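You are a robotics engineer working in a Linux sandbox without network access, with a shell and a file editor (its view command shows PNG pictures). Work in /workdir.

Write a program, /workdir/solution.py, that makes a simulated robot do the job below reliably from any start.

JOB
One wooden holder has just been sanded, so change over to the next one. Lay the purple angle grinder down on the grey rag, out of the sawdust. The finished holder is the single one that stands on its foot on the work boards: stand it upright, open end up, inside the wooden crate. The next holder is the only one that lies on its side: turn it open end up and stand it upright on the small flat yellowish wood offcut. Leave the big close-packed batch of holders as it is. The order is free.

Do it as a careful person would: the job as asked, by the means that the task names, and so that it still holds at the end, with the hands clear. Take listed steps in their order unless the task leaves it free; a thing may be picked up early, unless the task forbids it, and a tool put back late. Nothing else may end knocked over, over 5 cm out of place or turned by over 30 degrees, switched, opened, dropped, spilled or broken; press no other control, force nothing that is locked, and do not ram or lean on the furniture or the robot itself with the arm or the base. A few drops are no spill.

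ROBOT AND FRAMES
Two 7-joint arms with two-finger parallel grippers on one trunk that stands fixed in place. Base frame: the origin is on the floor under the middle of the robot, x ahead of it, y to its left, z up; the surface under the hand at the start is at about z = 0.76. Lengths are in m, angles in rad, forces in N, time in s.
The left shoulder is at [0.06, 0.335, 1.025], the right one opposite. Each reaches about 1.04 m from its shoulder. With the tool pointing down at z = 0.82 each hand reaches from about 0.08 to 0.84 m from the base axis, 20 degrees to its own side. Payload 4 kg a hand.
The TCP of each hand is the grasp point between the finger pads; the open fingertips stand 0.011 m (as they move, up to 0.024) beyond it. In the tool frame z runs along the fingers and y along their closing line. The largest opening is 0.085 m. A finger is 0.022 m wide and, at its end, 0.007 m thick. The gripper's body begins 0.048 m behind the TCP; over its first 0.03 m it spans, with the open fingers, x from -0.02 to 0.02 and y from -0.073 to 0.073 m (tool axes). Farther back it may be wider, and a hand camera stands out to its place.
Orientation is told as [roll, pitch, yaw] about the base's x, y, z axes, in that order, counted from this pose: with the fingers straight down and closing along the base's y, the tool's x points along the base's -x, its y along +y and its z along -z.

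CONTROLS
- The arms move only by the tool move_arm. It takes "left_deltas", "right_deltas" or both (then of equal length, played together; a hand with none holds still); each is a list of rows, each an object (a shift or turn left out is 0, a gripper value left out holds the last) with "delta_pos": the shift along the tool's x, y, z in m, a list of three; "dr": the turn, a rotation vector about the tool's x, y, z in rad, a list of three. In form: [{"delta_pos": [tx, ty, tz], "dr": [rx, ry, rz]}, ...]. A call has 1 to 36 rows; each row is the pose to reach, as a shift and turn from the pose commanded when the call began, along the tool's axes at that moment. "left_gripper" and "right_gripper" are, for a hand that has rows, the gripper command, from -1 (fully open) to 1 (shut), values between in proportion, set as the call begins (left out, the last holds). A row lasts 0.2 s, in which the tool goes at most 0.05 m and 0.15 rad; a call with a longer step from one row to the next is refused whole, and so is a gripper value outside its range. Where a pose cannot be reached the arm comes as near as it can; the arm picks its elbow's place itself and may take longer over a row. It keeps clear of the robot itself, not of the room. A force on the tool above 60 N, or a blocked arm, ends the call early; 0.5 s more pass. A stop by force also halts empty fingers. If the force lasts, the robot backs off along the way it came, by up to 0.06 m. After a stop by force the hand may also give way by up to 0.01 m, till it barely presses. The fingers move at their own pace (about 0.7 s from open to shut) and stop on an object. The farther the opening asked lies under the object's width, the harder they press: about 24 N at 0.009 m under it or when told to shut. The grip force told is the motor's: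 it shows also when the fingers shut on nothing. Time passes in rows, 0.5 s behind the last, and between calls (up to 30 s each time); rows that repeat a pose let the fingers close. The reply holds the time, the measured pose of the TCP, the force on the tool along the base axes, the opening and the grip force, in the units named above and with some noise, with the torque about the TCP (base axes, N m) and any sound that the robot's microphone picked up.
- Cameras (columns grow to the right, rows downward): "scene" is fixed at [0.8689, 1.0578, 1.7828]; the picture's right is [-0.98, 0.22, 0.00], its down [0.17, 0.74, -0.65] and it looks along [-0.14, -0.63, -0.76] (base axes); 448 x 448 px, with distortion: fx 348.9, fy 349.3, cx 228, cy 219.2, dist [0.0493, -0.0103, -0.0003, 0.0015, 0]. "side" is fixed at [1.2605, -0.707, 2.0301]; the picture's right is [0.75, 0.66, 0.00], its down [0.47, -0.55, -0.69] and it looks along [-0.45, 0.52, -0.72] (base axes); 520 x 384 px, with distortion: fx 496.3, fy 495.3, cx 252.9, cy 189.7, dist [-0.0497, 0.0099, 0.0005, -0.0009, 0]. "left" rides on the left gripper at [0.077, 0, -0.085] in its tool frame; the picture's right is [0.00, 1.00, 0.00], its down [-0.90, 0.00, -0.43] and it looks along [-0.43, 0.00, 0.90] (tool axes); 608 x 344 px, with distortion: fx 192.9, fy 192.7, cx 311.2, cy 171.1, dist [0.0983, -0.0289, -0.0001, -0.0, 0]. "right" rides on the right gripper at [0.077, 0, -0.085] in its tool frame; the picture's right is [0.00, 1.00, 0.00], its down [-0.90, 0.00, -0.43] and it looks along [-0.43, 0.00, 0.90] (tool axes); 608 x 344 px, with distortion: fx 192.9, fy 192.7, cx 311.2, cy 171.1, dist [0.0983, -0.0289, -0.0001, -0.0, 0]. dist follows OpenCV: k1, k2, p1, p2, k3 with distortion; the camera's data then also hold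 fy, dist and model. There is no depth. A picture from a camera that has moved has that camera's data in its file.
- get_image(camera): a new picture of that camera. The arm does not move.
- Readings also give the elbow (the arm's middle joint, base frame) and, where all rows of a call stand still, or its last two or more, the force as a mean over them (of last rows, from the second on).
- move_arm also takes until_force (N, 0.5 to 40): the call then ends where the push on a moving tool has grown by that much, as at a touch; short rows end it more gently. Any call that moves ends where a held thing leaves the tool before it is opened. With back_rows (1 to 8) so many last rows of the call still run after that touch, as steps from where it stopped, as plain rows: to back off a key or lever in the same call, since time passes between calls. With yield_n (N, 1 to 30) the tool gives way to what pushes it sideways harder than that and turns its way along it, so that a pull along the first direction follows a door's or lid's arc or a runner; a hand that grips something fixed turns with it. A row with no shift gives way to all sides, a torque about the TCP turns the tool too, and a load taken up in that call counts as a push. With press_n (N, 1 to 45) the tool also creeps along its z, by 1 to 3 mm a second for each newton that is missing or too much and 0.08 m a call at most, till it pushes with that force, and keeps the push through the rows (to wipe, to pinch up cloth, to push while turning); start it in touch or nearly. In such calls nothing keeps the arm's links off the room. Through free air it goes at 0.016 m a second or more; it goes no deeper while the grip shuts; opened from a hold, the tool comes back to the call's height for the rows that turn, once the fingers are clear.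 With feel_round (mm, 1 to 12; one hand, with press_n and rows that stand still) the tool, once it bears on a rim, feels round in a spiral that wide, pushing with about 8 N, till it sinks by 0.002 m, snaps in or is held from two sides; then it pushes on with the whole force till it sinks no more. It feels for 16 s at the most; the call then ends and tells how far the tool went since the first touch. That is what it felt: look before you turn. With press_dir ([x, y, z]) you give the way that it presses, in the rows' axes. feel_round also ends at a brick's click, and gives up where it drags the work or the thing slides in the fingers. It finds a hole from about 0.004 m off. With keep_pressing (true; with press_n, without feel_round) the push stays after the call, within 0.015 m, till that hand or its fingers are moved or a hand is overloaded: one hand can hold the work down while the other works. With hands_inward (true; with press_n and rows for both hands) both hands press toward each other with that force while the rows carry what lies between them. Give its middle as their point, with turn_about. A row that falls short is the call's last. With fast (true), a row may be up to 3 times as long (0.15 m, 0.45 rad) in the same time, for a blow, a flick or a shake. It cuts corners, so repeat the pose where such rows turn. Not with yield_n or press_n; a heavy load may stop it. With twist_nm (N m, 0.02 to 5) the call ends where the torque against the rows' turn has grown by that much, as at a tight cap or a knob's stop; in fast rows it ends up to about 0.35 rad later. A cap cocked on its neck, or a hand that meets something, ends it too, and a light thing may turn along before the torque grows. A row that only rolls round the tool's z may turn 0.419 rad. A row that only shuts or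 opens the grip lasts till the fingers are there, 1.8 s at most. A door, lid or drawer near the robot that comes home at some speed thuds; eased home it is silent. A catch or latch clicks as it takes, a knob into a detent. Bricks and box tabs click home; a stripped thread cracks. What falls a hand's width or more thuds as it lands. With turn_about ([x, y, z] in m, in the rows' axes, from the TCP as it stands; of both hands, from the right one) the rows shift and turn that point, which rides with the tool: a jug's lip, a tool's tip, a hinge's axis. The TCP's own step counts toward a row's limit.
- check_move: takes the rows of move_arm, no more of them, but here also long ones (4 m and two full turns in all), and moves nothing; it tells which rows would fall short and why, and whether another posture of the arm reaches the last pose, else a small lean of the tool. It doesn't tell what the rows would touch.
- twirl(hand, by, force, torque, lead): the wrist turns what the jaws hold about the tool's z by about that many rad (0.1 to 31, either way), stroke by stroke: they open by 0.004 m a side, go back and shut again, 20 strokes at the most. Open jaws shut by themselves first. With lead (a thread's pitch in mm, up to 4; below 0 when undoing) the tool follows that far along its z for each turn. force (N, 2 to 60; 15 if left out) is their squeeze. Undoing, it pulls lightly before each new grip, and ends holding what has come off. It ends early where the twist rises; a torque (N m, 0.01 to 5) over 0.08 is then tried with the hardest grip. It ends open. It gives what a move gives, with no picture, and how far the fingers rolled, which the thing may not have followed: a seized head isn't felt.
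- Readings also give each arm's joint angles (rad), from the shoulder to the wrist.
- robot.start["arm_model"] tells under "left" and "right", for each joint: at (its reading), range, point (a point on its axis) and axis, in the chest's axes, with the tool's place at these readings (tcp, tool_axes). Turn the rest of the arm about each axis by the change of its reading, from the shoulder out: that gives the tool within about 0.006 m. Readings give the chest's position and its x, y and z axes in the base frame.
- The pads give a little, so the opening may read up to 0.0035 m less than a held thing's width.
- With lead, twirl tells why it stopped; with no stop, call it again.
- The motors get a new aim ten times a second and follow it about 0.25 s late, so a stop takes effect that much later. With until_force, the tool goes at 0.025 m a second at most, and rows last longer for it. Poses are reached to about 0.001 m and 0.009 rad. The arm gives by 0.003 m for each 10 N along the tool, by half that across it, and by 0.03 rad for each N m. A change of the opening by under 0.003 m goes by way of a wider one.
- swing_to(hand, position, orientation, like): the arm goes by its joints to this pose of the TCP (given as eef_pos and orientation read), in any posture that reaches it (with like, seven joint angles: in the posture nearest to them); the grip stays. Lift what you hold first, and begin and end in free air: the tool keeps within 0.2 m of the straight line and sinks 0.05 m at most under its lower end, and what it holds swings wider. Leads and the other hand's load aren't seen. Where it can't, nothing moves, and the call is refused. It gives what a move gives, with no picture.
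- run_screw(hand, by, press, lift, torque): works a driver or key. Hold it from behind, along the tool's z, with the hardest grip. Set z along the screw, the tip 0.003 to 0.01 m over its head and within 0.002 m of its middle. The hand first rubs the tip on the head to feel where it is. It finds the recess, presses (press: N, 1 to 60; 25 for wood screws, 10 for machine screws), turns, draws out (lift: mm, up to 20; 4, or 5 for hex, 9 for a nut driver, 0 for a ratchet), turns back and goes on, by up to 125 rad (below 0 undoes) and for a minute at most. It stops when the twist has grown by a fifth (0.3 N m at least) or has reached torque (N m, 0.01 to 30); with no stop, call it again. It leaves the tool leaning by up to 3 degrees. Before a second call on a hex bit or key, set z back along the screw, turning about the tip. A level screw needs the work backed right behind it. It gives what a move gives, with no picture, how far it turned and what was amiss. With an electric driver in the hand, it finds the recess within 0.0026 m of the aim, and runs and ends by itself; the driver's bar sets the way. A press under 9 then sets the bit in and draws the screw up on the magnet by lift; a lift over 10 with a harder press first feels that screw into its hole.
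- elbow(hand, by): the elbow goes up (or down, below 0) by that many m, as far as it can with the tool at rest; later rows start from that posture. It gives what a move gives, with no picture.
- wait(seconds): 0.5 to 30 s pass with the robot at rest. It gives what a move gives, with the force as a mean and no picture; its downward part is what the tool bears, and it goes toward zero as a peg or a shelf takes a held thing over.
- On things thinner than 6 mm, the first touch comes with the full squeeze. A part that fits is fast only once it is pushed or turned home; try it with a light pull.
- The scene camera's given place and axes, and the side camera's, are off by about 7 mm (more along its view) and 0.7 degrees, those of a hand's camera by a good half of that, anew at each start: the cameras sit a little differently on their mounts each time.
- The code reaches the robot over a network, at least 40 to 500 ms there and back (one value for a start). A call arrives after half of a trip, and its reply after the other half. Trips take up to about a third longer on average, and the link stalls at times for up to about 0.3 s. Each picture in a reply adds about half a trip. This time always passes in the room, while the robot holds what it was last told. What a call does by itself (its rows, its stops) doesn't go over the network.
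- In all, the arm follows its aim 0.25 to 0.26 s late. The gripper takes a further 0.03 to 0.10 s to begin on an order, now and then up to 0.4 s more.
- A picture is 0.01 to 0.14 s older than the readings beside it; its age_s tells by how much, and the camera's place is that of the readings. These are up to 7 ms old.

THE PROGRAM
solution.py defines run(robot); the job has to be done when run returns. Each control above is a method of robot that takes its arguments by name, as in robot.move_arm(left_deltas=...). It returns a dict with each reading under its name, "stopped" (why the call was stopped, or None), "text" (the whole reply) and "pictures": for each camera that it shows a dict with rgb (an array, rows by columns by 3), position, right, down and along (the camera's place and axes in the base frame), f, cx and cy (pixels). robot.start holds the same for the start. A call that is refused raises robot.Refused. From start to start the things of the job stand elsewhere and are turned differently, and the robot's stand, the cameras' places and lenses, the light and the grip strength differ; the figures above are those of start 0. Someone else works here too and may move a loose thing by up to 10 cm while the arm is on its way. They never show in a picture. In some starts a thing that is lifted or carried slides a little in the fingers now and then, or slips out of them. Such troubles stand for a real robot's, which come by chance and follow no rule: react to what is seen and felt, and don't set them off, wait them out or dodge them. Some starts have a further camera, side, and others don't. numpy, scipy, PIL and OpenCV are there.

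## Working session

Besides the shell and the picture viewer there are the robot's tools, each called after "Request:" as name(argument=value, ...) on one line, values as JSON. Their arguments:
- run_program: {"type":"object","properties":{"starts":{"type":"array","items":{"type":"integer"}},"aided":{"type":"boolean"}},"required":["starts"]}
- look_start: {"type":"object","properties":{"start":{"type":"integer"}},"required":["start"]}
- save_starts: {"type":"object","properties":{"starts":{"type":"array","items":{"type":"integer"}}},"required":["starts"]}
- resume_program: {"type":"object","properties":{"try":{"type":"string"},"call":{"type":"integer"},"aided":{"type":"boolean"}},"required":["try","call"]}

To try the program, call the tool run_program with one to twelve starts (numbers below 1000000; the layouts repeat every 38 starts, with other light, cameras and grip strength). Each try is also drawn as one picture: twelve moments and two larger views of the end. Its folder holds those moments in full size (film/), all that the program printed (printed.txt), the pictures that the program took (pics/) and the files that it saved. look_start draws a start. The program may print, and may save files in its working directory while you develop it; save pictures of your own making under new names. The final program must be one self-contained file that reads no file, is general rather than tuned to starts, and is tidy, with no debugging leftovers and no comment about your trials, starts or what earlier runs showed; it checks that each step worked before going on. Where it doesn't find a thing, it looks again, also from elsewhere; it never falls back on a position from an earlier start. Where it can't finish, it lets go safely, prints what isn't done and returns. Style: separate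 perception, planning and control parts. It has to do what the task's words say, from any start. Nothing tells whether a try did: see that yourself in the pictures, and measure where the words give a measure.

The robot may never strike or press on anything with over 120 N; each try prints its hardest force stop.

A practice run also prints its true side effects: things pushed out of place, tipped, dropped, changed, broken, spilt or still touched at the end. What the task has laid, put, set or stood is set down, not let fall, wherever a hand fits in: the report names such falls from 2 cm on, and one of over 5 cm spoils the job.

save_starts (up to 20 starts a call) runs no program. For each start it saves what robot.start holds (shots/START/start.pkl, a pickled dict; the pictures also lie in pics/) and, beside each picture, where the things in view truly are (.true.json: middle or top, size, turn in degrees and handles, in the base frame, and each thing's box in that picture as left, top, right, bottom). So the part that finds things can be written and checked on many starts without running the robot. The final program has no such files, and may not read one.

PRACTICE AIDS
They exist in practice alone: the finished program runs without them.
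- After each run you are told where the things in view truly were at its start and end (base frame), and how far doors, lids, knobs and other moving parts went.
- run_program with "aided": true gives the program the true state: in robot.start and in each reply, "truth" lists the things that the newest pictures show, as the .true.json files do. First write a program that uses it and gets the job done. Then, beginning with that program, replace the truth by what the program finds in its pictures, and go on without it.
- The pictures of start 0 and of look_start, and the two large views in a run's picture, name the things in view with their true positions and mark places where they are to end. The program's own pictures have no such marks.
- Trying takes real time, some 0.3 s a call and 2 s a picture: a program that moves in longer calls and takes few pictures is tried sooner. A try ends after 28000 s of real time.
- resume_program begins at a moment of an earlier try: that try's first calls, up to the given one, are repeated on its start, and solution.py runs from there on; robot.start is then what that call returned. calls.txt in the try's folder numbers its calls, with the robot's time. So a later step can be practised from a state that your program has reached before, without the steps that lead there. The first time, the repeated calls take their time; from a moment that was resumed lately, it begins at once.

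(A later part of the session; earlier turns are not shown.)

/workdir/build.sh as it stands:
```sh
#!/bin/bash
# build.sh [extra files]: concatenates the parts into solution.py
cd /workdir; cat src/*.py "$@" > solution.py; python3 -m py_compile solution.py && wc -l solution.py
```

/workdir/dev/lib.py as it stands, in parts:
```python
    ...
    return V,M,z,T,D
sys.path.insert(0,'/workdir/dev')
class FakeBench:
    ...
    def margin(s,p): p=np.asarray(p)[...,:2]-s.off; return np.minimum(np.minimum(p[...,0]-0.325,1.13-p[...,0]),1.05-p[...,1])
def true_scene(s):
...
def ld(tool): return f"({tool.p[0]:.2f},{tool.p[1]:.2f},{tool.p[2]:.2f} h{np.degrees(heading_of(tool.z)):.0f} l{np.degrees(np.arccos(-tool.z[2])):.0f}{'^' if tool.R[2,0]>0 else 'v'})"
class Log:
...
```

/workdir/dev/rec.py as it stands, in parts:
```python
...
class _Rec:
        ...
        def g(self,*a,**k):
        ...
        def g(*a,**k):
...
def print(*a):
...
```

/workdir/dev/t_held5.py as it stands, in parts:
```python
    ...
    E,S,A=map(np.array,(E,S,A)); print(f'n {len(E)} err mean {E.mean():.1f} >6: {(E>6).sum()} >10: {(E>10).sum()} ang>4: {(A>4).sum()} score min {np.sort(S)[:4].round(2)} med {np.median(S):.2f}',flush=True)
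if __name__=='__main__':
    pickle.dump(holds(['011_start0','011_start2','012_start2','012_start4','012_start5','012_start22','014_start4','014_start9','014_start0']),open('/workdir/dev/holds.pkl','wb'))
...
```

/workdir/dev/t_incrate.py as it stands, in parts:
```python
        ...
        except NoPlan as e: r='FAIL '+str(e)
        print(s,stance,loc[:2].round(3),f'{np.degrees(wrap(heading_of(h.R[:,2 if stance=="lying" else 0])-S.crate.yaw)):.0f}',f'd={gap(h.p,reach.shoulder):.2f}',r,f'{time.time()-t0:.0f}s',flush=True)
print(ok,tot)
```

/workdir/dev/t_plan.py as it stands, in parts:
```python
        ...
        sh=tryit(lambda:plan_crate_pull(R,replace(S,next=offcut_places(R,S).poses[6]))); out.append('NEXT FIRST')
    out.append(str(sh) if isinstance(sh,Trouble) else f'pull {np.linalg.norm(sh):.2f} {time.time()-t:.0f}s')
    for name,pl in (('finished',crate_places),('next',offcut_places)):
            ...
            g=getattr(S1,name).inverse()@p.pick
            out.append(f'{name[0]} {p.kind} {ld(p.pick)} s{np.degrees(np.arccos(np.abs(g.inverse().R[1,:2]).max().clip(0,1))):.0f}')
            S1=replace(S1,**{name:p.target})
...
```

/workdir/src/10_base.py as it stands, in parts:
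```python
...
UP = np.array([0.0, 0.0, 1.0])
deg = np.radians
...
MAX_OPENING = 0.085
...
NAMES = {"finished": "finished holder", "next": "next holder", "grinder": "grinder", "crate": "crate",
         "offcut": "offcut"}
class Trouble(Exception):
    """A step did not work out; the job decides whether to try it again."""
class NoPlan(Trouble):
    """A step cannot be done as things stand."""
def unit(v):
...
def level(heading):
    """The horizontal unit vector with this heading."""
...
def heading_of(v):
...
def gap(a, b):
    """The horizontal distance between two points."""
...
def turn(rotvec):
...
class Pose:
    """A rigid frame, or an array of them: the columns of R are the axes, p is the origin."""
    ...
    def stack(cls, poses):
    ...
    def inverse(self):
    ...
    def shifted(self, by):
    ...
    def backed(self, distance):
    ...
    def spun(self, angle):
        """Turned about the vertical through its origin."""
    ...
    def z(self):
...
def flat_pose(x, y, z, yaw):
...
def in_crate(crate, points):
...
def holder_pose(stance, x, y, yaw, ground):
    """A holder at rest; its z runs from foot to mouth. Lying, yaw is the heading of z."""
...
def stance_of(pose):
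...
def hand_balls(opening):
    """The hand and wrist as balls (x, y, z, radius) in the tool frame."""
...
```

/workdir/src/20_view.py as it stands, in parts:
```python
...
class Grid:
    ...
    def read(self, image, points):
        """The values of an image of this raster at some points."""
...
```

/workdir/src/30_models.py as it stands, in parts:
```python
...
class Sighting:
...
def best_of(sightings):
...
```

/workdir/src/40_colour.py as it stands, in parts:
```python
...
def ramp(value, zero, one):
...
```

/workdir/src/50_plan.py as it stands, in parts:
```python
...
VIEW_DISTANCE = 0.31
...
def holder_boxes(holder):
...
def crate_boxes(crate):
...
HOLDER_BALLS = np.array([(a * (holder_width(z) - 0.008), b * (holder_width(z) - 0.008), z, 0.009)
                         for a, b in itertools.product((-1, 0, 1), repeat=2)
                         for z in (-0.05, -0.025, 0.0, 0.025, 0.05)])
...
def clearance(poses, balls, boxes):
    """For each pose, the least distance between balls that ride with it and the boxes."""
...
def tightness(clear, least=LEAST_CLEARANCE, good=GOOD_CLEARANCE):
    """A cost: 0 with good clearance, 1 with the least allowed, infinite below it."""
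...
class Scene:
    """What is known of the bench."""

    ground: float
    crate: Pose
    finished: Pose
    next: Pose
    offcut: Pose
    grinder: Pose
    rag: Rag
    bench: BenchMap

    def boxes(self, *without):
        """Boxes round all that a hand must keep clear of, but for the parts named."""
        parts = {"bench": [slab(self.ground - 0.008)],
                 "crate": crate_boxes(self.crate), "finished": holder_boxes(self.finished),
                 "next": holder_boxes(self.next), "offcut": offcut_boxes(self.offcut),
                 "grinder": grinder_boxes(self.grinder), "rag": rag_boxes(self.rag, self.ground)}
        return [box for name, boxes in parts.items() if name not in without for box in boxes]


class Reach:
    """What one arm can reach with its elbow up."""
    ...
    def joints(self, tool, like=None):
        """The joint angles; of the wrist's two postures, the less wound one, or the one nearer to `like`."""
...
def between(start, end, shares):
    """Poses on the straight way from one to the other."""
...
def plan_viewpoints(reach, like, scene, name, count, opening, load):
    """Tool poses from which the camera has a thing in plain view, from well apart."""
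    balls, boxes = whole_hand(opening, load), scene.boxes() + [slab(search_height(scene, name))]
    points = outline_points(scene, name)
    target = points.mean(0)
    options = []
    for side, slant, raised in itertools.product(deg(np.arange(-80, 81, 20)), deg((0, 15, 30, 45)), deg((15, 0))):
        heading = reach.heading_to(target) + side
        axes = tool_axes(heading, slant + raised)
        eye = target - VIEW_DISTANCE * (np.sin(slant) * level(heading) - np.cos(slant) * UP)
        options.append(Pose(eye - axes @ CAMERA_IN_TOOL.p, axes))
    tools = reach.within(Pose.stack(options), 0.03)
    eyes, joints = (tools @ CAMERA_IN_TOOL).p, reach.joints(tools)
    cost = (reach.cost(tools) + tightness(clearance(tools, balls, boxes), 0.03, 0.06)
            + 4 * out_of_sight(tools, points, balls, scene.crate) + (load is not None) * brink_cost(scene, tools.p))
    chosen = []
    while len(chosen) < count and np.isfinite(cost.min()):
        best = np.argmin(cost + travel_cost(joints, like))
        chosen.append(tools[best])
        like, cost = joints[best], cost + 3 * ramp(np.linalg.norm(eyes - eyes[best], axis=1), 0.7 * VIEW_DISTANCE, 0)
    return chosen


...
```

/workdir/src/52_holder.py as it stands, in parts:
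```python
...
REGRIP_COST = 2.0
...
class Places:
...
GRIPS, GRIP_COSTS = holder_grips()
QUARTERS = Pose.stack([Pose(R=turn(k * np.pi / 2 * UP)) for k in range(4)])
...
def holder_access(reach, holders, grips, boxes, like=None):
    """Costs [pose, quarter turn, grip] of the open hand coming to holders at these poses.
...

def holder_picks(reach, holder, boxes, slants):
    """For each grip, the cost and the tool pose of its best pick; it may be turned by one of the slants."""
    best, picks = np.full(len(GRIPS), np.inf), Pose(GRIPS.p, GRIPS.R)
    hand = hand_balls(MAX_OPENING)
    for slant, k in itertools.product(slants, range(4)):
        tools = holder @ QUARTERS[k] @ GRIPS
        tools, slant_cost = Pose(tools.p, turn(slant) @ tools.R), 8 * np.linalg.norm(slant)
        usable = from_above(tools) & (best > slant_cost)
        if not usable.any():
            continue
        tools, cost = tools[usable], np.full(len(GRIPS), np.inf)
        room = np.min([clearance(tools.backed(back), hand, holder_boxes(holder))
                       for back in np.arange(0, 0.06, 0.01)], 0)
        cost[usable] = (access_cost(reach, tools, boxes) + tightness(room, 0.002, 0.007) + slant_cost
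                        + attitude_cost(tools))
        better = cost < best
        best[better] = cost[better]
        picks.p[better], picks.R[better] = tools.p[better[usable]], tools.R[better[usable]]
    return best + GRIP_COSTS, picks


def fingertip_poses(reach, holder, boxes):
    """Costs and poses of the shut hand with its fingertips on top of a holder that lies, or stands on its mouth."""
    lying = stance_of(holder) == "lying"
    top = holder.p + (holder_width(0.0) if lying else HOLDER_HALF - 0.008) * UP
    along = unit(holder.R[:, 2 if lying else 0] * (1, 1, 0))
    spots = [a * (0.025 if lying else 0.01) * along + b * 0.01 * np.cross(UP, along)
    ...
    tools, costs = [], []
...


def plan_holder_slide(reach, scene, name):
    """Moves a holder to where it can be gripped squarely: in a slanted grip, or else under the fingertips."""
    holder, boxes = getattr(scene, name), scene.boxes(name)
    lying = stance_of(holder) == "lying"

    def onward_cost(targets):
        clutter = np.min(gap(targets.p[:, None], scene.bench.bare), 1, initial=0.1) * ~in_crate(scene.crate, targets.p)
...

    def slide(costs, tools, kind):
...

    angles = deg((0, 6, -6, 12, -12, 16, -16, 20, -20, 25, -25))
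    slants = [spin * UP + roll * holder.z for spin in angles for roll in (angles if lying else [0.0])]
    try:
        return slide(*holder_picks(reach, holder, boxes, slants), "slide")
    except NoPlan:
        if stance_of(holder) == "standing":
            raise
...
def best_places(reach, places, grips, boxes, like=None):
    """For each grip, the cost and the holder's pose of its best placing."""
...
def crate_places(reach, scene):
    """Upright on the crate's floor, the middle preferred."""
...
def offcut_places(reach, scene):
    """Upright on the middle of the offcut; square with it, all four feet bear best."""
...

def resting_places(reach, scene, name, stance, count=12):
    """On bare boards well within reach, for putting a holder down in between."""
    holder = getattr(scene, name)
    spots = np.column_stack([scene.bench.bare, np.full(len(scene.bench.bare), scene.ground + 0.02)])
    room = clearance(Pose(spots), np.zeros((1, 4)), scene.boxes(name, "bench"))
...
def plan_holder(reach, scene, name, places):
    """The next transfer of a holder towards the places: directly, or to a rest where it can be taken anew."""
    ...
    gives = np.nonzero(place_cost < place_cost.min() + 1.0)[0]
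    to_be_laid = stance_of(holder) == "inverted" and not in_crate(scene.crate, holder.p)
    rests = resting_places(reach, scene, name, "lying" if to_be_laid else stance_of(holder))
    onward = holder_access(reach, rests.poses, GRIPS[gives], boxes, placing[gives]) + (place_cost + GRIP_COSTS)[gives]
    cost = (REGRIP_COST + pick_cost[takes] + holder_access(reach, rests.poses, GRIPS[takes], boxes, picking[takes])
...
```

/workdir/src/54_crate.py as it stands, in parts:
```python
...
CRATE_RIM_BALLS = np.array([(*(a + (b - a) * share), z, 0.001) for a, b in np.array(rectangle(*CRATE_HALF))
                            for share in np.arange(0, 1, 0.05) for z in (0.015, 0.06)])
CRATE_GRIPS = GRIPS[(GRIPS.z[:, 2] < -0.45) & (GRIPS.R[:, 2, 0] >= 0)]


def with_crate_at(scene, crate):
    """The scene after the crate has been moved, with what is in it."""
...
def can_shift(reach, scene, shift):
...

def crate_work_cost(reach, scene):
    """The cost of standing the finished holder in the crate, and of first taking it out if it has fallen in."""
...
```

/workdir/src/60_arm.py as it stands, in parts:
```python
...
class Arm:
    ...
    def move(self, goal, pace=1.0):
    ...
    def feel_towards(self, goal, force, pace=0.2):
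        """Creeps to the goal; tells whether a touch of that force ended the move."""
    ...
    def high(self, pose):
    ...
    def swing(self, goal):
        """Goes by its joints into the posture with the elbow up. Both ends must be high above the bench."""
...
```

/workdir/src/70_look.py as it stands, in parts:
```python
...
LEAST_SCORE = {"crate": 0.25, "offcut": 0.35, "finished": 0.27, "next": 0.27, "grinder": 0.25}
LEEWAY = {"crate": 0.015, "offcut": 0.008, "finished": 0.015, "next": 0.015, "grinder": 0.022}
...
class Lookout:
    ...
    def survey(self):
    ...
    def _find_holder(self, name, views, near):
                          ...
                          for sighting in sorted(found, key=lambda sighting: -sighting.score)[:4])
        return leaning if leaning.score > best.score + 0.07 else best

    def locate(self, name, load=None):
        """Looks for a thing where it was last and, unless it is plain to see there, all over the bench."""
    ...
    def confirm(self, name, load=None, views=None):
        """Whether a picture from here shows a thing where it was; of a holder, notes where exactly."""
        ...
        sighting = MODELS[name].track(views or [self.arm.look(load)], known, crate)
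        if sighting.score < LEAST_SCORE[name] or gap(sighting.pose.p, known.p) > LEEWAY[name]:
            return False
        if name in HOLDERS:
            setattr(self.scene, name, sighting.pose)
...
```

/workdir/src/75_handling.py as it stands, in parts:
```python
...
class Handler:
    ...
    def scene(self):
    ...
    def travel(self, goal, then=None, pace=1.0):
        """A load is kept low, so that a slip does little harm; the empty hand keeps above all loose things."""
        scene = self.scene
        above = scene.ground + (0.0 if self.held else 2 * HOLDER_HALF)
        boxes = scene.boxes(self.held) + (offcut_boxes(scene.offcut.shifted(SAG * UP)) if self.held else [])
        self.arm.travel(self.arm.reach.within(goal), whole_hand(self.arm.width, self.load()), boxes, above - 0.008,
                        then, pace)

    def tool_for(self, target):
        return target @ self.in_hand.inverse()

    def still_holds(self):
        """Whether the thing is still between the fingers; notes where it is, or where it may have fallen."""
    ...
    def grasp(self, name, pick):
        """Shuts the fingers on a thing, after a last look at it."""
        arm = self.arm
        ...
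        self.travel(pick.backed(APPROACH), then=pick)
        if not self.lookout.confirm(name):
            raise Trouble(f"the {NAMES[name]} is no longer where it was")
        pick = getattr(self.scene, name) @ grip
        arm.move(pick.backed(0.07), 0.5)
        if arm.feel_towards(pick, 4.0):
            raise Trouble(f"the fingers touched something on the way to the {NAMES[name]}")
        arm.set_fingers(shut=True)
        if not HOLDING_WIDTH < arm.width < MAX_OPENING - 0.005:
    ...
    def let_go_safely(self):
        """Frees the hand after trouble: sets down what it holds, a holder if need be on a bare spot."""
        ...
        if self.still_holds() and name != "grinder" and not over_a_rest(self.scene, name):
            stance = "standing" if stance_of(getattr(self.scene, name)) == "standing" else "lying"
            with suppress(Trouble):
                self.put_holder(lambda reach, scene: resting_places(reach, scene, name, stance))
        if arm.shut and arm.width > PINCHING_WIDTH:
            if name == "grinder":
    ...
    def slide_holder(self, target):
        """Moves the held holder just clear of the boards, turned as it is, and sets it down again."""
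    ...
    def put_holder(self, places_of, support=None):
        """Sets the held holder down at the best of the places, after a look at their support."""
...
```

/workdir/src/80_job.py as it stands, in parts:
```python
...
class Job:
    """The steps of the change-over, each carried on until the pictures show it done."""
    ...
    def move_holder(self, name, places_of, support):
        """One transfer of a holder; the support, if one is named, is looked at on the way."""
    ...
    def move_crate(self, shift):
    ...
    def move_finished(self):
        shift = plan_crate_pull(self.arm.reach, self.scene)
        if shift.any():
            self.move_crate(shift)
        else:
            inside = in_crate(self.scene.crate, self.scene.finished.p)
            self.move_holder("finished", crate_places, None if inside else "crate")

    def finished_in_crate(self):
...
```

```bash
cd /workdir && cp -r src /tmp/src_020 && python3 - <<'EOF'
def sub(f,a,b):
    s=open(f).read(); assert s.count(a)==1,(f,a,s.count(a)); open(f,'w').write(s.replace(a,b))
H='src/52_holder.py'
sub(H,'''def holder_picks(reach, holder, boxes, slants):
    """For each grip, the cost and the tool pose of its best pick; it may be turned by one of the slants."""
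    best, picks = np.full(len(GRIPS), np.inf), Pose(GRIPS.p, GRIPS.R)
    hand = hand_balls(MAX_OPENING)
    for slant, k in itertools.product(slants, range(4)):
        tools = holder @ QUARTERS[k] @ GRIPS
        tools, slant_cost = Pose(tools.p, turn(slant) @ tools.R), 8 * np.linalg.norm(slant)
''','''def holder_picks(reach, holder, boxes, slants, offsets=(0.0,)):
    """For each grip, the cost and the tool pose of its best pick, turned by a slant and set aside by an offset."""
    best, picks = np.full(len(GRIPS), np.inf), Pose(GRIPS.p, GRIPS.R)
    hand = hand_balls(MAX_OPENING)
    for slant, offset, k in itertools.product(slants, offsets, range(4)):
        tools = holder @ QUARTERS[k] @ GRIPS
        tools = Pose(tools.p, turn(slant) @ tools.R) @ Pose((0, offset, 0))
        slant_cost = 8 * np.linalg.norm(slant) + 50 * abs(offset)
''')
sub(H,'''def fingertip_poses(''','''def slanted_picks(reach, holder, boxes):
    """Picks that are firm enough only for sliding a holder."""
    angles = deg((0, 6, -6, 12, -12, 16, -16, 20, -20, 25, -25))
    if stance_of(holder) == "lying":
        return holder_picks(reach, holder, boxes, [spin * UP + roll * holder.z for spin in angles for roll in angles])
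    return holder_picks(reach, holder, boxes, np.outer(np.r_[angles, deg((30, -30))], UP), (0.0, 0.005, -0.005))


def fingertip_poses(''')
sub(H,'''    holder, boxes = getattr(scene, name), scene.boxes(name)
    lying = stance_of(holder) == "lying"

    def onward_cost''','''    holder, boxes = getattr(scene, name), scene.boxes(name)

    def onward_cost''')
sub(H,'''    angles = deg((0, 6, -6, 12, -12, 16, -16, 20, -20, 25, -25))
    slants = [spin * UP + roll * holder.z for spin in angles for roll in (angles if lying else [0.0])]
    try:
        return slide(*holder_picks(reach, holder, boxes, slants), "slide")
''','''    try:
        return slide(*slanted_picks(reach, holder, boxes), "slide")
''')
sub(H,'''def resting_places(reach, scene, name, stance, count=12):
    """On bare boards well within reach, for putting a holder down in between."""
    holder = getattr(scene, name)
''','''def resting_places(reach, scene, name, count=12):
    """On bare boards well within reach, for putting a holder down in between; an inverted one is laid on its side."""
    holder = getattr(scene, name)
    stance = stance_of(holder)
    if stance == "inverted" and not in_crate(scene.crate, holder.p):
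        stance = "lying"
''')
sub(H,'''    to_be_laid = stance_of(holder) == "inverted" and not in_crate(scene.crate, holder.p)
    rests = resting_places(reach, scene, name, "lying" if to_be_laid else stance_of(holder))
''','''    rests = resting_places(reach, scene, name)
''')
sub('src/75_handling.py','''            stance = "standing" if stance_of(getattr(self.scene, name)) == "standing" else "lying"
            with suppress(Trouble):
                self.put_holder(lambda reach, scene: resting_places(reach, scene, name, stance))
''','''            with suppress(Trouble):
                self.put_holder(lambda reach, scene: resting_places(reach, scene, name))
''')
C='src/54_crate.py'
s=open(C).read(); i=s.index('def crate_work_cost')
s=s[:i]+'''def floor_cost(reach, scene):
    """The cost of standing the finished holder in the crate, and of first taking it out if it has fallen in."""
    boxes, holder = scene.boxes("finished"), scene.finished
    cost = best_places(reach, crate_places(reach, scene), CRATE_GRIPS, boxes)[0].min()
    if in_crate(scene.crate, holder.p) and np.isfinite(cost):
        middle = Pose((*scene.crate.p[:2], holder.p[2]), holder.R)
        there, moved = holder_access(reach, Pose.stack([holder, middle]), GRIPS, boxes).min((1, 2))
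        cost += min(there, 3 + min(moved, 3) + fingertip_poses(reach, holder, boxes)[0].min())
    return min(cost, HOPELESS)


def shut_off(reach, scene):
    """Whether the finished holder is on the boards where the hand cannot get at it."""
    holder, boxes = scene.finished, scene.boxes("finished")
    if in_crate(scene.crate, holder.p) or np.isfinite(holder_access(reach, Pose.stack([holder]), GRIPS, boxes)).any():
        return False
    last_resort = slanted_picks if stance_of(holder) == "standing" else fingertip_poses
    return not np.isfinite(last_resort(reach, holder, boxes)[0]).any()


def in_the_way(reach, scene, shift):
    """Whether the finished holder has to be put aside before the crate is drawn by this shift."""
    if in_crate(scene.crate, scene.finished.p):
        return False
    way = Pose(scene.crate.p + np.outer(np.linspace(0, 1, 11), shift), scene.crate.R)
    room = clearance(way, CRATE_RIM_BALLS, holder_boxes(scene.finished))
    return room.min() < min(room[0] - 0.002, 0.015) or shut_off(reach, with_crate_at(scene, way[-1]))


def plan_crate_pull(reach, scene):
    """The shift of the crate that best brings its floor and the finished holder within reach; it may be zero."""
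    stuck = shut_off(reach, scene)
    best, best_shift = floor_cost(reach, scene) + HOPELESS * stuck, np.zeros(3)
    others = scene.boxes("crate", "bench", "finished")
    towards = unit((reach.shoulder - scene.crate.p) * (1, 1, 0))
    for normal in (level(scene.crate.yaw + k * np.pi / 2) for k in range(4)):
        if normal @ towards < 0.4 or not can_shift(reach, scene, 0.02 * normal):
            continue
        for distance in np.arange(0.02, 0.21, 0.02):
            crate = scene.crate.shifted(distance * normal)
            cost = 1.0 + 3 * distance + tightness(clearance(crate, CRATE_RIM_BALLS, others), 0.008, 0.025)
            if cost >= best:
                break
            cost += floor_cost(reach, with_crate_at(scene, crate))
            if cost < best and in_the_way(reach, scene, distance * normal):
                cost += np.inf if stuck else 2 * REGRIP_COST
            if cost < best:
                best, best_shift = cost, distance * normal
    if best >= HOPELESS and not best_shift.any():
        raise NoPlan("the holder or the crate's floor is out of reach, and drawing the crate nearer does not help")
    return best_shift
'''
s=s.replace('''CRATE_GRIPS = GRIPS[(GRIPS.z[:, 2] < -0.45) & (GRIPS.R[:, 2, 0] >= 0)]
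''','''CRATE_GRIPS = GRIPS[(GRIPS.z[:, 2] < -0.45) & (GRIPS.R[:, 2, 0] >= 0)]
HOPELESS = 20.0     # the cost of what is out of reach, so that it can be put right by more than one pull
''')
open(C,'w').write(s)
sub('src/80_job.py','''        shift = plan_crate_pull(self.arm.reach, self.scene)
        if shift.any():
            self.move_crate(shift)
        else:
            inside = in_crate(self.scene.crate, self.scene.finished.p)
            self.move_holder("finished", crate_places, None if inside else "crate")
''','''        scene = self.scene
        shift = plan_crate_pull(self.arm.reach, scene)
        if not shift.any():
            self.move_holder("finished", crate_places, None if in_crate(scene.crate, scene.finished.p) else "crate")
        elif in_the_way(self.arm.reach, scene, shift):
            aside = resting_places(self.arm.reach, with_crate_at(scene, scene.crate.shifted(shift)), "finished")
            self.move_holder("finished", lambda reach, scene: aside, None)
        else:
            self.move_crate(shift)
''')
P='src/50_plan.py'
sub(P,'''        like, cost = joints[best], cost + 3 * ramp(np.linalg.norm(eyes - eyes[best], axis=1), 0.7 * VIEW_DISTANCE, 0)
''','''        apart = np.linalg.norm(eyes - eyes[best], axis=1)
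        like, cost = joints[best], cost + 3 * tightness(apart, 0.05, 0.7 * VIEW_DISTANCE) ** 0.5
''')
L='src/70_look.py'
sub(L,'''        return leaning if leaning.score > best.score + 0.07 else best
''','''        return best_of([best, Sighting(leaning.pose, leaning.score - 0.07)])    # so free a fit finds some lines anywhere
''')
sub(L,'''        if sighting.score < LEAST_SCORE[name] or gap(sighting.pose.p, known.p) > LEEWAY[name]:
            return False
''','''        off = gap(sighting.pose.p, known.p) / LEEWAY[name]
        if off > 1 or sighting.score < LEAST_SCORE[name] * (1 + off / 2):
            return False
''')
EOF
cat > dev/t_shove.py <<'EOF'
import sys; sys.path.insert(0,'/workdir/dev')
from lib import *
# standing holder displaced by up to 10 cm: is there a plan?
def simulate(reach,S,log):
    for k in range(10):
        shift=plan_crate_pull(reach,S); places=None
        if shift.any():
            if not in_the_way(reach,S,shift): S=with_crate_at(S,S.crate.shifted(shift)); log.append(f'pull{np.linalg.norm(shift):.2f}@{np.degrees(heading_of(shift)):.0f}'); continue
            places=resting_places(reach,with_crate_at(S,S.crate.shifted(shift)),'finished'); log.append('aside')
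        t=plan_holder(reach,S,'finished',places or crate_places(reach,S)); g=S.finished.inverse()@t.pick
        log.append(t.kind+ld(t.pick)[-10:]+f's{np.degrees(np.arccos(np.abs(g.inverse().R[1,:2]).max().clip(0,1))):.0f}')
        S=replace(S,finished=t.target)
        if t.kind=='place' and places is None: return log
    raise NoPlan('loop')
def rounds(reach,S):
    log=[]
    try: return simulate(reach,S,log)
    except NoPlan: pass
    log=['LATER']
    S=replace(S,next=offcut_places(reach,S).poses[6],grinder=flat_pose(*S.rag.middle,S.grinder.p[2],deg(45)))
    try: return simulate(reach,S,log)
    except NoPlan as e: return f'FAIL {log} {str(e)[:50]}'
if __name__=='__main__':
  rng=np.random.default_rng(int(sys.argv[1])); n=int(sys.argv[2]); ok=0; tot=0
  for s in [int(x) for x in sys.argv[3:]]:
    S,st=true_scene(s); reach=Reach(st,'left')
    for k in range(n):
        while True:
            d=rng.uniform(0.05,0.1)*level(rng.uniform(0,2*np.pi))
            h=S.finished.shifted(d).spun(rng.uniform(-.5,.5))
            if clearance(h,HOLDER_BALLS,S.boxes('finished','bench'))>0.0 and S.bench.margin(h.p)>0.015 and gap(h.p,reach.shoulder)<1.035:
                if not os.environ.get('HARD') or gap(h.p,reach.shoulder)>0.98 or clearance(h,HOLDER_BALLS,S.boxes('finished','bench'))<0.08 or rng.random()<0.003: break
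        t0=time.time(); tot+=1
        r=rounds(reach,replace(S,finished=h)); ok+=not isinstance(r,str)
        print(s,h.p[:2].round(3),f'{np.degrees(h.yaw):.0f}',f'd={gap(h.p,reach.shoulder):.2f} gap {clearance(h,HOLDER_BALLS,crate_boxes(S.crate)):.3f}',r if isinstance(r,str) else ' '.join(r),f'{time.time()-t0:.0f}s',flush=True)
  print(ok,tot)
EOF
python3 - <<'EOF'
import sys; sys.path.insert(0,'/workdir/dev')
from t_shove import *
for s,x,y,yaw in [(19,1.033,0.233,24),(4,.891,.276,-35),(12,.909,.212,57),(3,.927,.076,-13),(15,.944,.193,66),(15,.943,.079,24),(23,1.075,.213,-145),(0,1.091,.197,-49)]:
    S,st=true_scene(s); R=Reach(st,'left'); t=time.time()
    print(s,x,y,rounds(R,replace(S,finished=holder_pose('standing',x,y,deg(yaw),S.ground))),f'{time.time()-t:.0f}s',flush=True)
EOF
```

```text
19 1.033 0.233 ['pull0.04@140', 'rest h24 l70^)s0', 'placeh-45 l35^)s0'] 32s
4 0.891 0.276 ['aside', 'placeh-35 l35^)s0', 'pull0.20@-165', 'placeh-15 l30^)s0'] 27s
12 0.909 0.212 ['pull0.06@-174', 'slide h45 l70^)s12', 'placeh-33 l25^)s0'] 34s
3 0.927 0.076 ['LATER', 'placeh-13 l40^)s0'] 83s
15 0.944 0.193 ['slide h36 l80^)s30', 'placeh-24 l35^)s0'] 14s
15 0.943 0.079 ['LATER', 'rest h24 l70^)s0', 'placeh-15 l35^)s0'] 39s
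23 1.075 0.213 ['pull0.08@167', 'slide h10 l80^)s25', 'place h35 l50^)s0'] 34s
0 1.091 0.197 FAIL ['LATER'] the holder or the crate's floor is out of reach, a 99s
```

```bash
cd /workdir && (timeout 570 python3 dev/t_plan.py $(seq 0 2 27) > /tmp/p0.txt & timeout 570 python3 dev/t_plan.py $(seq 1 2 27) > /tmp/p1.txt; wait); cat /tmp/p0.txt /tmp/p1.txt | sort -n | sed 's/| n .*| g/|/; s/(0\.[0-9,.-]* /(/g' | cut -c1-150
```

```text
0 | pull 0.00 2s | f place (1.02,0.22,0.88 h-21 l55^) s8 | (h-4 l20^)>[0.606 0.174] 46 19s
1 | pull 0.00 2s | f place (h18 l50^) s4 | (h-4 l15^)>[0.606 0.174] 46 18s
2 | pull 0.10 13s | f place (h-32 l35^) s0 | (h-4 l20^)>[0.596 0.174] 56 31s
3 | pull 0.00 3s | f place (h-29 l30^) s0 | (h-4 l20^)>[0.606 0.174] 16 24s
4 | pull 0.20 10s | f place (h38 l40^) s0 | (h-4 l15^)>[0.646 0.224] 46 33s
5 | pull 0.00 5s | f place (h40 l40^) s0 | (h-4 l20^)>[0.606 0.174] 46 35s
6 | pull 0.00 2s | f place (h12 l40^) s0 | (h-4 l20^)>[0.606 0.174] 46 21s
7 | pull 0.00 1s | f place (h21 l45^) s8 | (h-4 l15^)>[0.606 0.174] 46 16s
8 | pull 0.00 2s | f place (h16 l35^) s0 | (h-4 l15^)>[0.606 0.174] 46 19s
9 | pull 0.10 7s | f place (h-16 l25^) s0 | (h-4 l20^)>[0.606 0.174] 46 26s
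10 | pull 0.00 4s | f place (h22 l35^) s0 | (h-4 l20^)>[0.606 0.164] 46 34s
11 | pull 0.00 2s | f place (h6 l35^) s0 | (h-4 l20^)>[0.596 0.174] 66 19s
12 | pull 0.06 7s | f place (h44 l40^) s0 | (h-4 l15^)>[0.606 0.174] 46 26s
13 | pull 0.00 1s | f place (h-18 l35^) s0 | (h-4 l10^)>[0.605 0.175] 46 16s
14 | pull 0.08 4s | f place (h-34 l35^) s0 | (h-4 l20^)>[0.606 0.174] 46 20s
15 | pull 0.00 2s | f rest (h39 l50^) s0 | f place (h-15 l35^) s0 | (h-4 l20^)>[0.606 0.174] 46 23s
16 | pull 0.14 5s | f rest (1.00,0.18,0.88 h18 l65^) s0 | f place (h-45 l30^) s0 | (h-4 l15^)>[0.606 0.174] 46 24s
17 | pull 0.12 15s | f place (1.01,0.12,0.88 h-17 l55^) s0 | (h-4 l15^)>[0.606 0.174] 46 30s
18 | pull 0.14 7s | f place (h0 l50^) s0 | (h-4 l20^)>[0.606 0.174] 46 26s
19 | pull 0.00 4s | f rest (h25 l70^) s4 | f place (h-45 l35^) s0 | (h-4 l20^)>[0.606 0.174] 46 26s
20 | pull 0.00 2s | f place (h-22 l50^) s0 | (h-4 l20^)>[0.606 0.174] 46 21s
21 | pull 0.00 1s | f rest (1.04,0.17,0.87 h-23 l80^) s0 | f place (h-15 l45^) s0 | (h-4 l20^)>[0.606 0.174] 46 18s
22 | pull 0.00 1s | f place (h-32 l40^) s0 | (h-4 l20^)>[0.646 0.174] 46 24s
23 | pull 0.08 19s | f rest (1.02,0.15,0.87 h-37 l80^) s4 | f place (h-15 l35^) s0 | (h-4 l15^)>[0.596 0.124] 46 39s
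24 | pull 0.08 15s | f place (h-44 l50^) s4 | (h-4 l15^)>[0.596 0.124] 46 32s
25 | pull 0.00 4s | f rest (1.05,0.20,0.88 h-18 l65^) s4 | f place (h0 l35^) s0 | (h-4 l20^)>[0.596 0.174] 56 25s
26 | pull 0.08 6s | f place (h-35 l30^) s0 | (h-4 l20^)>[0.606 0.174] 46 19s
27 | pull 0.00 1s | f place (h0 l40^) s0 | (h-4 l15^)>[0.606 0.174] 46 16s
```

```bash
cd /workdir && (HARD=1 nohup python3 dev/t_shove.py 5 3 0 1 4 5 6 7 9 11 12 15 16 17 18 19 21 22 23 24 25 > /tmp/sh2.txt 2>&1 &) ; cat > dev/slant.py <<'EOF'


# ---- dev tail: force the steepest slanted slide on the finished holder, then stop
def slanted_picks(reach, holder, boxes):
    return holder_picks(reach, holder, boxes, np.outer(deg((30, -30)), UP), (0.0, 0.005, -0.005))
def _work(self):
    for arm in (self.arm, self.idle_arm): arm.move(arm.high(arm.pose))
    for arm in (self.idle_arm, self.arm): arm.swing(arm.home)
    self.lookout.survey()
    for k in range(2):
        try:
            t = plan_holder_slide(self.arm.reach, self.scene, "finished")
            print('Try', ld(t.pick), (self.scene.finished.inverse()@t.pick).p.round(3), t.target.p.round(3), np.degrees(self.scene.finished.yaw))
            self.hand.grasp("finished", t.pick); print('Try width', self.arm.width); self.hand.slide_holder(t.target)
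        except Trouble as e:
            print('Trouble', e); self.hand.let_go_safely()
        self.lookout.locate("finished"); print('Try now', self.scene.finished.p.round(3), np.degrees(self.scene.finished.yaw), stance_of(self.scene.finished))
Job.work=_work
EOF
./build.sh dev/rec.py dev/slant.py
```

```text
2619 solution.py
```

Request:
run_program(starts=[21,23,16], aided=true)

```text
start 21: the program ran to its end; ended at 206 s after 100 calls; force stops 0; side effects: none; picture: runs/021_start21/film.png
truly, at the start (base frame, m): angle grinder middle [0.764, -0.038, 0.816], turned -4.0 degrees; grey rag middle [0.6, 0.189, 0.795]; rough wooden holder middle [1.052, 0.161, 0.841], turned -113.0 degrees; crate top [0.98, 0.548, 0.794], turned -6.0 degrees; rough wooden holder middle [0.635, 0.82, 0.814], turned -160.0 degrees; wood offcut middle [0.369, 0.655, 0.793], turned -134.0 degrees; speed dial middle [0.689, -0.068, 0.807], turned to 90.0 degrees (shut 0.0, open 180.0)
truly, at the end (base frame, m): angle grinder middle [0.764, -0.038, 0.816], turned -4.0 degrees; grey rag middle [0.6, 0.189, 0.795]; rough wooden holder middle [0.953, 0.105, 0.841], turned -122.0 degrees; crate top [0.98, 0.548, 0.794], turned -6.0 degrees; rough wooden holder middle [0.635, 0.82, 0.814], turned -160.0 degrees; wood offcut middle [0.369, 0.655, 0.793], turned -134.0 degrees; sanded wooden holder middle [0.453, -0.454, 0.819], turned 91.0 degrees; sanded wooden holder middle [0.381, -0.44, 0.819], turned -89.0 degrees; sanded wooden holder middle [0.456, -0.535, 0.819], turned 0.0 degrees; sanded wooden holder middle [0.529, -0.461, 0.819], turned -180.0 degrees; sanded wooden holder middle [0.453, -0.374, 0.819], turned 179.0 degrees; sanded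 wooden holder middle [0.384, -0.526, 0.819], turned 0.0 degrees; sanded wooden holder middle [0.533, -0.537, 0.819], turned -90.0 degrees; sanded wooden holder middle [0.461, -0.613, 0.819], turned -91.0 degrees; sanded wooden holder middle [0.605, -0.452, 0.819], turned -90.0 degrees; sanded wooden holder middle [0.388, -0.607, 0.819], turned -90.0 degrees
truly, parts that move: speed dial turns from 0 (shut) to 180 (open) degrees: 90 at the start, 90 to 90 on the way, 90 at the end; sanding pad turns from 0 (shut) to 360 (open) degrees: -0 at the start, -0 to -0 on the way, -0 at the end; grinder switch slides from 0 (shut) to 12 (open) mm: -0 at the start, -0 to -0 on the way, -0 at the end
37 Try (1.032,0.163,0.877 h7 l80^) [-0.004  0.019  0.034] [0.994 0.217 0.844] 67.5
48 Trouble the fingers missed the finished holder
65 Try now [1.059 0.095 0.844] 45.0 standing
65 Try (1.042,0.105,0.877 h-15 l80^) [-0.004  0.019  0.034] [0.94  0.11  0.844] 45.0
77 Try width 0.0737
97 Try now [0.953 0.104 0.844] 57.421689921911295 standing
100 Not done: standing the finished holder in the crate.
100 Not done: standing the next holder on the offcut.
100 Not done: laying the grinder on the rag.

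start 23: the program ran to its end; ended at 240 s after 109 calls; force stops 0; side effects: none; picture: runs/021_start23/film.png
truly, at the start (base frame, m): angle grinder middle [0.764, -0.088, 0.816], turned -4.0 degrees; grey rag middle [0.6, 0.139, 0.795]; rough wooden holder middle [1.031, 0.145, 0.841], turned -131.0 degrees; crate top [0.951, 0.629, 0.794], turned 77.0 degrees; rough wooden holder middle [0.635, 0.77, 0.814], turned -160.0 degrees; wood offcut middle [0.443, 0.593, 0.793], turned 4.0 degrees
truly, at the end (base frame, m): angle grinder middle [0.764, -0.088, 0.816], turned -4.0 degrees; grey rag middle [0.6, 0.139, 0.795]; rough wooden holder middle [0.926, 0.118, 0.841], turned -102.0 degrees; crate top [0.951, 0.629, 0.794], turned 77.0 degrees; rough wooden holder middle [0.635, 0.77, 0.814], turned -160.0 degrees; wood offcut middle [0.443, 0.593, 0.793], turned 4.0 degrees; sanded wooden holder middle [0.453, -0.424, 0.819], turned 179.0 degrees; sanded wooden holder middle [0.453, -0.504, 0.819], turned 91.0 degrees; sanded wooden holder middle [0.381, -0.49, 0.819], turned -89.0 degrees; sanded wooden holder middle [0.529, -0.511, 0.819], turned -180.0 degrees; sanded wooden holder middle [0.456, -0.585, 0.819], turned 0.0 degrees; sanded wooden holder middle [0.384, -0.576, 0.819], turned 0.0 degrees; sanded wooden holder middle [0.533, -0.587, 0.819], turned -90.0 degrees; sanded wooden holder middle [0.605, -0.502, 0.819], turned -90.0 degrees; sanded wooden holder middle [0.611, -0.583, 0.819], turned 0.0 degrees; sanded wooden holder middle [0.461, -0.663, 0.819], turned -91.0 degrees
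truly, parts that move: sanding pad turns from 0 (shut) to 360 (open) degrees: -0 at the start, -0 to -0 on the way, -0 at the end; grinder switch slides from 0 (shut) to 12 (open) mm: -0 at the start, -0 to -0 on the way, -0 at the end; speed dial turns from 0 (shut) to 180 (open) degrees: 90 at the start, 90 to 90 on the way, 90 at the end
31 Try (1.014,0.153,0.876 h-11 l80^) [-0.004  0.019  0.034] [0.934 0.118 0.843] 49.06225322921506
42 Try width 0.0729
66 Try now [0.949 0.113 0.843] 63.43774677078494 standing
66 Try (0.930,0.118,0.876 h3 l80^) [-0.004  0.019  0.034] [0.91  0.118 0.843] 63.43774677078494
77 Try width 0.0722
104 Try now [0.925 0.117 0.843] 78.20281653651882 standing
109 Not done: standing the finished holder in the crate.
109 Not done: standing the next holder on the offcut.
109 Not done: laying the grinder on the rag.

start 16: the program ran to its end; ended at 229 s after 105 calls; force stops 0; side effects: none; picture: runs/021_start16/film.png
truly, at the start (base frame, m): angle grinder middle [0.764, -0.038, 0.816], turned -4.0 degrees; grey rag middle [0.6, 0.189, 0.795]; rough wooden holder middle [1.015, 0.184, 0.841], turned 18.0 degrees; crate top [0.995, 0.624, 0.794], turned 87.0 degrees; rough wooden holder middle [0.635, 0.82, 0.814], turned -160.0 degrees; wood offcut middle [0.494, 0.479, 0.793], turned 90.0 degrees; sanded wooden holder middle [0.529, -0.461, 0.819], turned -180.0 degrees; sanded wooden holder middle [0.453, -0.454, 0.819], turned 91.0 degrees; sanded wooden holder middle [0.533, -0.537, 0.819], turned -90.0 degrees; sanded wooden holder middle [0.456, -0.535, 0.819], turned 0.0 degrees; sanded wooden holder middle [0.605, -0.452, 0.819], turned -90.0 degrees; sanded wooden holder middle [0.611, -0.533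, 0.819], turned 0.0 degrees; sanded wooden holder middle [0.453, -0.374, 0.819], turned 179.0 degrees; sanded wooden holder middle [0.381, -0.44, 0.819], turned -89.0 degrees; sanded wooden holder middle [0.384, -0.526, 0.819], turned 0.0 degrees; sanded wooden holder middle [0.461, -0.613, 0.819], turned -91.0 degrees
truly, at the end (base frame, m): angle grinder middle [0.764, -0.038, 0.816], turned -4.0 degrees; grey rag middle [0.6, 0.189, 0.795]; rough wooden holder middle [0.949, 0.22, 0.841], turned 20.0 degrees; crate top [0.995, 0.624, 0.794], turned 87.0 degrees; rough wooden holder middle [0.635, 0.82, 0.814], turned -160.0 degrees; wood offcut middle [0.494, 0.479, 0.793], turned 90.0 degrees; sanded wooden holder middle [0.453, -0.454, 0.819], turned 91.0 degrees; sanded wooden holder middle [0.381, -0.44, 0.819], turned -89.0 degrees; sanded wooden holder middle [0.456, -0.535, 0.819], turned 0.0 degrees; sanded wooden holder middle [0.529, -0.461, 0.819], turned -180.0 degrees; sanded wooden holder middle [0.453, -0.374, 0.819], turned 179.0 degrees; sanded wooden holder middle [0.384, -0.526, 0.819], turned 0.0 degrees; sanded wooden holder middle [0.533, -0.537, 0.819], turned -90.0 degrees; sanded wooden holder middle [0.461, -0.613, 0.819], turned -91.0 degrees; sanded wooden holder middle [0.605, -0.452, 0.819], turned -90.0 degrees; sanded wooden holder middle [0.388, -0.607, 0.819], turned -90.0 degrees
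truly, parts that move: sanding pad turns from 0 (shut) to 360 (open) degrees: -0 at the start, -0 to -0 on the way, -0 at the end; grinder switch slides from 0 (shut) to 12 (open) mm: -0 at the start, -0 to -0 on the way, -0 at the end; speed dial turns from 0 (shut) to 180 (open) degrees: 90 at the start, 90 to 90 on the way, 90 at the end
39 Try (0.995,0.182,0.876 h-12 l80^) [-0.019  0.004  0.034] [0.941 0.215 0.842] 18.202816536518828
51 Try width 0.0728
69 Try now [0.955 0.214 0.842] 4.297183463481174 standing
69 Try (0.938,0.208,0.850 h34 l70^) [-0.018 -0.004  0.008] [0.936 0.211 0.842] 4.297183463481174
82 Try width 0.0697
100 Try now [0.95  0.22  0.842] 19.921689921911295 standing
105 Not done: standing the finished holder in the crate.
105 Not done: standing the next holder on the offcut.
105 Not done: laying the grinder on the rag.
```

```bash
cd /workdir && sed -n 9,20p runs/021_start21/trace.txt; python3 - <<'EOF'
exec(open('dev/lib.py').read())
L=Log('021_start21')
for i in range(42,50):
    n,k,r=L.log[i-1]; print(i,n,{a:b for a,b in k.items() if 'deltas' not in a},r.get('time_s'),r.get('left_width'),r.get('left_force'),r.get('stopped'),[ (t['centre'],t['yaw']) for t in r.get('truth') or [] if t['name'].startswith('rough') and t['tilt']<30])
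EOF
cat /tmp/sh2.txt
```

```text
Try (1.032,0.163,0.877 h7 l80^) [-0.004  0.019  0.034] [0.994 0.217 0.844] 67.5
  45 track 0.53 d[-2, -1, 0] err[-3, -2, 3] tilt 0/0
  47 feel_towards False left 1mm (1.030,0.163,0.878 h8 l80^)
Trouble the fingers missed the finished holder
  65 see finished 0.54 [1.059 0.095 0.844] err[-1, 0, 3] tilt 0/0
Try now [1.059 0.095 0.844] 45.0 standing
Try (1.042,0.105,0.877 h-15 l80^) [-0.004  0.019  0.034] [0.94  0.11  0.844] 45.0
  74 track 0.51 d[-2, 0, 0] err[-3, 0, 3] tilt 0/0
  76 feel_towards False left 1mm (1.041,0.105,0.878 h-15 l80^)
  77 grasp 0.0737
Try width 0.0737
  80 feel_towards True left 15mm (0.923,0.120,0.878 h-15 l80^)
42 check_move {} None None None None [([1.052, 0.161, 0.841], -113.0)]
43 move_arm {} 89.2 0.0852 [-1.0, -0.6, 0.0] None [([1.052, 0.161, 0.841], -113.0)]
44 check_move {} None None None None [([1.052, 0.161, 0.841], -113.0)]
45 get_image {'camera': 'left'} None None None None [([1.052, 0.161, 0.841], -113.0)]
46 move_arm {} 91.4 0.0852 [0.2, 0.3, -1.4] None [([1.055, 0.094, 0.841], -125.0)]
47 move_arm {'until_force': 4.0} 95.0 0.0852 [-0.2, -0.3, 0.4] None [([1.062, 0.088, 0.844], -127.0)]
48 move_arm {'left_gripper': 1} 97.4 0.0 [0.1, -0.5, -0.8] None [([1.06, 0.096, 0.841], -136.0)]
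49 wait {'seconds': 0.5} 98.5 0.0 [0.0, 0.0, -0.5] None [([1.06, 0.096, 0.841], -136.0)]
0 [1.051 0.136] -28 d=1.01 gap 0.258 resth-28 l80^)s0 place h30 l40^)s0 10s
0 [1.08  0.241] -36 d=1.02 gap 0.162 slideh-16 l80^)s20 placeh-36 l45^)s0 12s
0 [1.087 0.24 ] -55 d=1.03 gap 0.172 slide7 h5 l80^)s30 place h35 l50^)s0 13s
1 [0.922 0.107] 7 d=0.89 gap 0.219 place8 h7 l50^)s0 4s
1 [1.051 0.177] 45 d=1.00 gap 0.128 slideh-20 l80^)s25 placeh-45 l50^)s0 14s
1 [0.908 0.247] 22 d=0.85 gap 0.078 place h22 l50^)s0 5s
4 [0.937 0.224] -49 d=0.89 gap 0.077 pull0.20@-165 place h37 l55^)s4 15s
4 [0.905 0.149] -77 d=0.87 gap 0.158 pull0.20@-165 place h13 l40^)s0 15s
4 [0.917 0.132] -68 d=0.88 gap 0.172 pull0.20@-165 slide h28 l50^)s6 place h22 l35^)s0 37s
5 [0.847 0.289] -144 d=0.79 gap 0.046 place h36 l25^)s0 33s
5 [0.936 0.343] -129 d=0.88 gap 0.053 place h43 l50^)s8 25s
5 [0.807 0.286] -140 d=0.75 gap 0.052 place h40 l20^)s0 31s
6 [0.962 0.124] -143 d=0.93 gap 0.069 slide h25 l65^)s12 place h37 l45^)s0 14s
6 [0.93  0.073] -176 d=0.91 gap 0.126 LATER place8 h4 l45^)s0 80s
6 [0.818 0.137] 176 d=0.78 gap 0.111 place h-4 l35^)s0 5s
7 [1.006 0.193] 40 d=0.95 gap 0.074 slideh-38 l60^)s12 placeh-50 l45^)s0 16s
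7 [0.963 0.076] 22 d=0.94 gap 0.198 rest h14 l60^)s8 placeh-45 l45^)s0 17s
7 [0.877 0.086] 54 d=0.85 gap 0.237 placeh-36 l45^)s0 6s
9 [0.833 0.1  ] -176 d=0.81 gap 0.142 pull0.10@166 place8 h4 l30^)s0 17s
9 [0.78  0.133] 163 d=0.75 gap 0.129 pull0.10@166 placeh-17 l25^)s0 13s
9 [0.806 0.245] 158 d=0.75 gap 0.011 pull0.10@166 place h64 l45^)s4 23s
11 [0.81  0.122] -166 d=0.78 gap 0.060 place h14 l25^)s0 6s
```

```bash
cd /workdir && python3 - <<'EOF'
def sub(f,a,b):
    s=open(f).read(); assert s.count(a)==1,(f,a,s.count(a)); open(f,'w').write(s.replace(a,b))
sub('src/75_handling.py','''        if not self.lookout.confirm(name):
            raise Trouble(f"the {NAMES[name]} is no longer where it was")
        pick = getattr(self.scene, name) @ grip
        arm.move(pick.backed(0.07), 0.5)
        if arm.feel_towards(pick, 4.0):
            raise Trouble(f"the fingers touched something on the way to the {NAMES[name]}")
''','''        for distance in (0.06, 0.0):
            if not self.lookout.confirm(name):
                raise Trouble(f"the {NAMES[name]} is no longer where it was")
            if arm.feel_towards((getattr(self.scene, name) @ grip).backed(distance), 4.0):
                raise Trouble(f"the fingers touched something on the way to the {NAMES[name]}")
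''')
sub('src/75_handling.py','"""Shuts the fingers on a thing, after a last look at it."""','"""Shuts the fingers on a thing, looking at it twice on the way in."""')
EOF
./build.sh dev/rec.py; cat /tmp/sh2.txt | tail -n +23
```

```text
2600 solution.py
11 [0.806 0.13 ] 162 d=0.77 gap 0.050 placeh-10 l20^)s8 9s
11 [0.85  0.174] -174 d=0.81 gap 0.012 FAIL ['LATER'] the holder or the crate's floor is out of reach, a 8s
```

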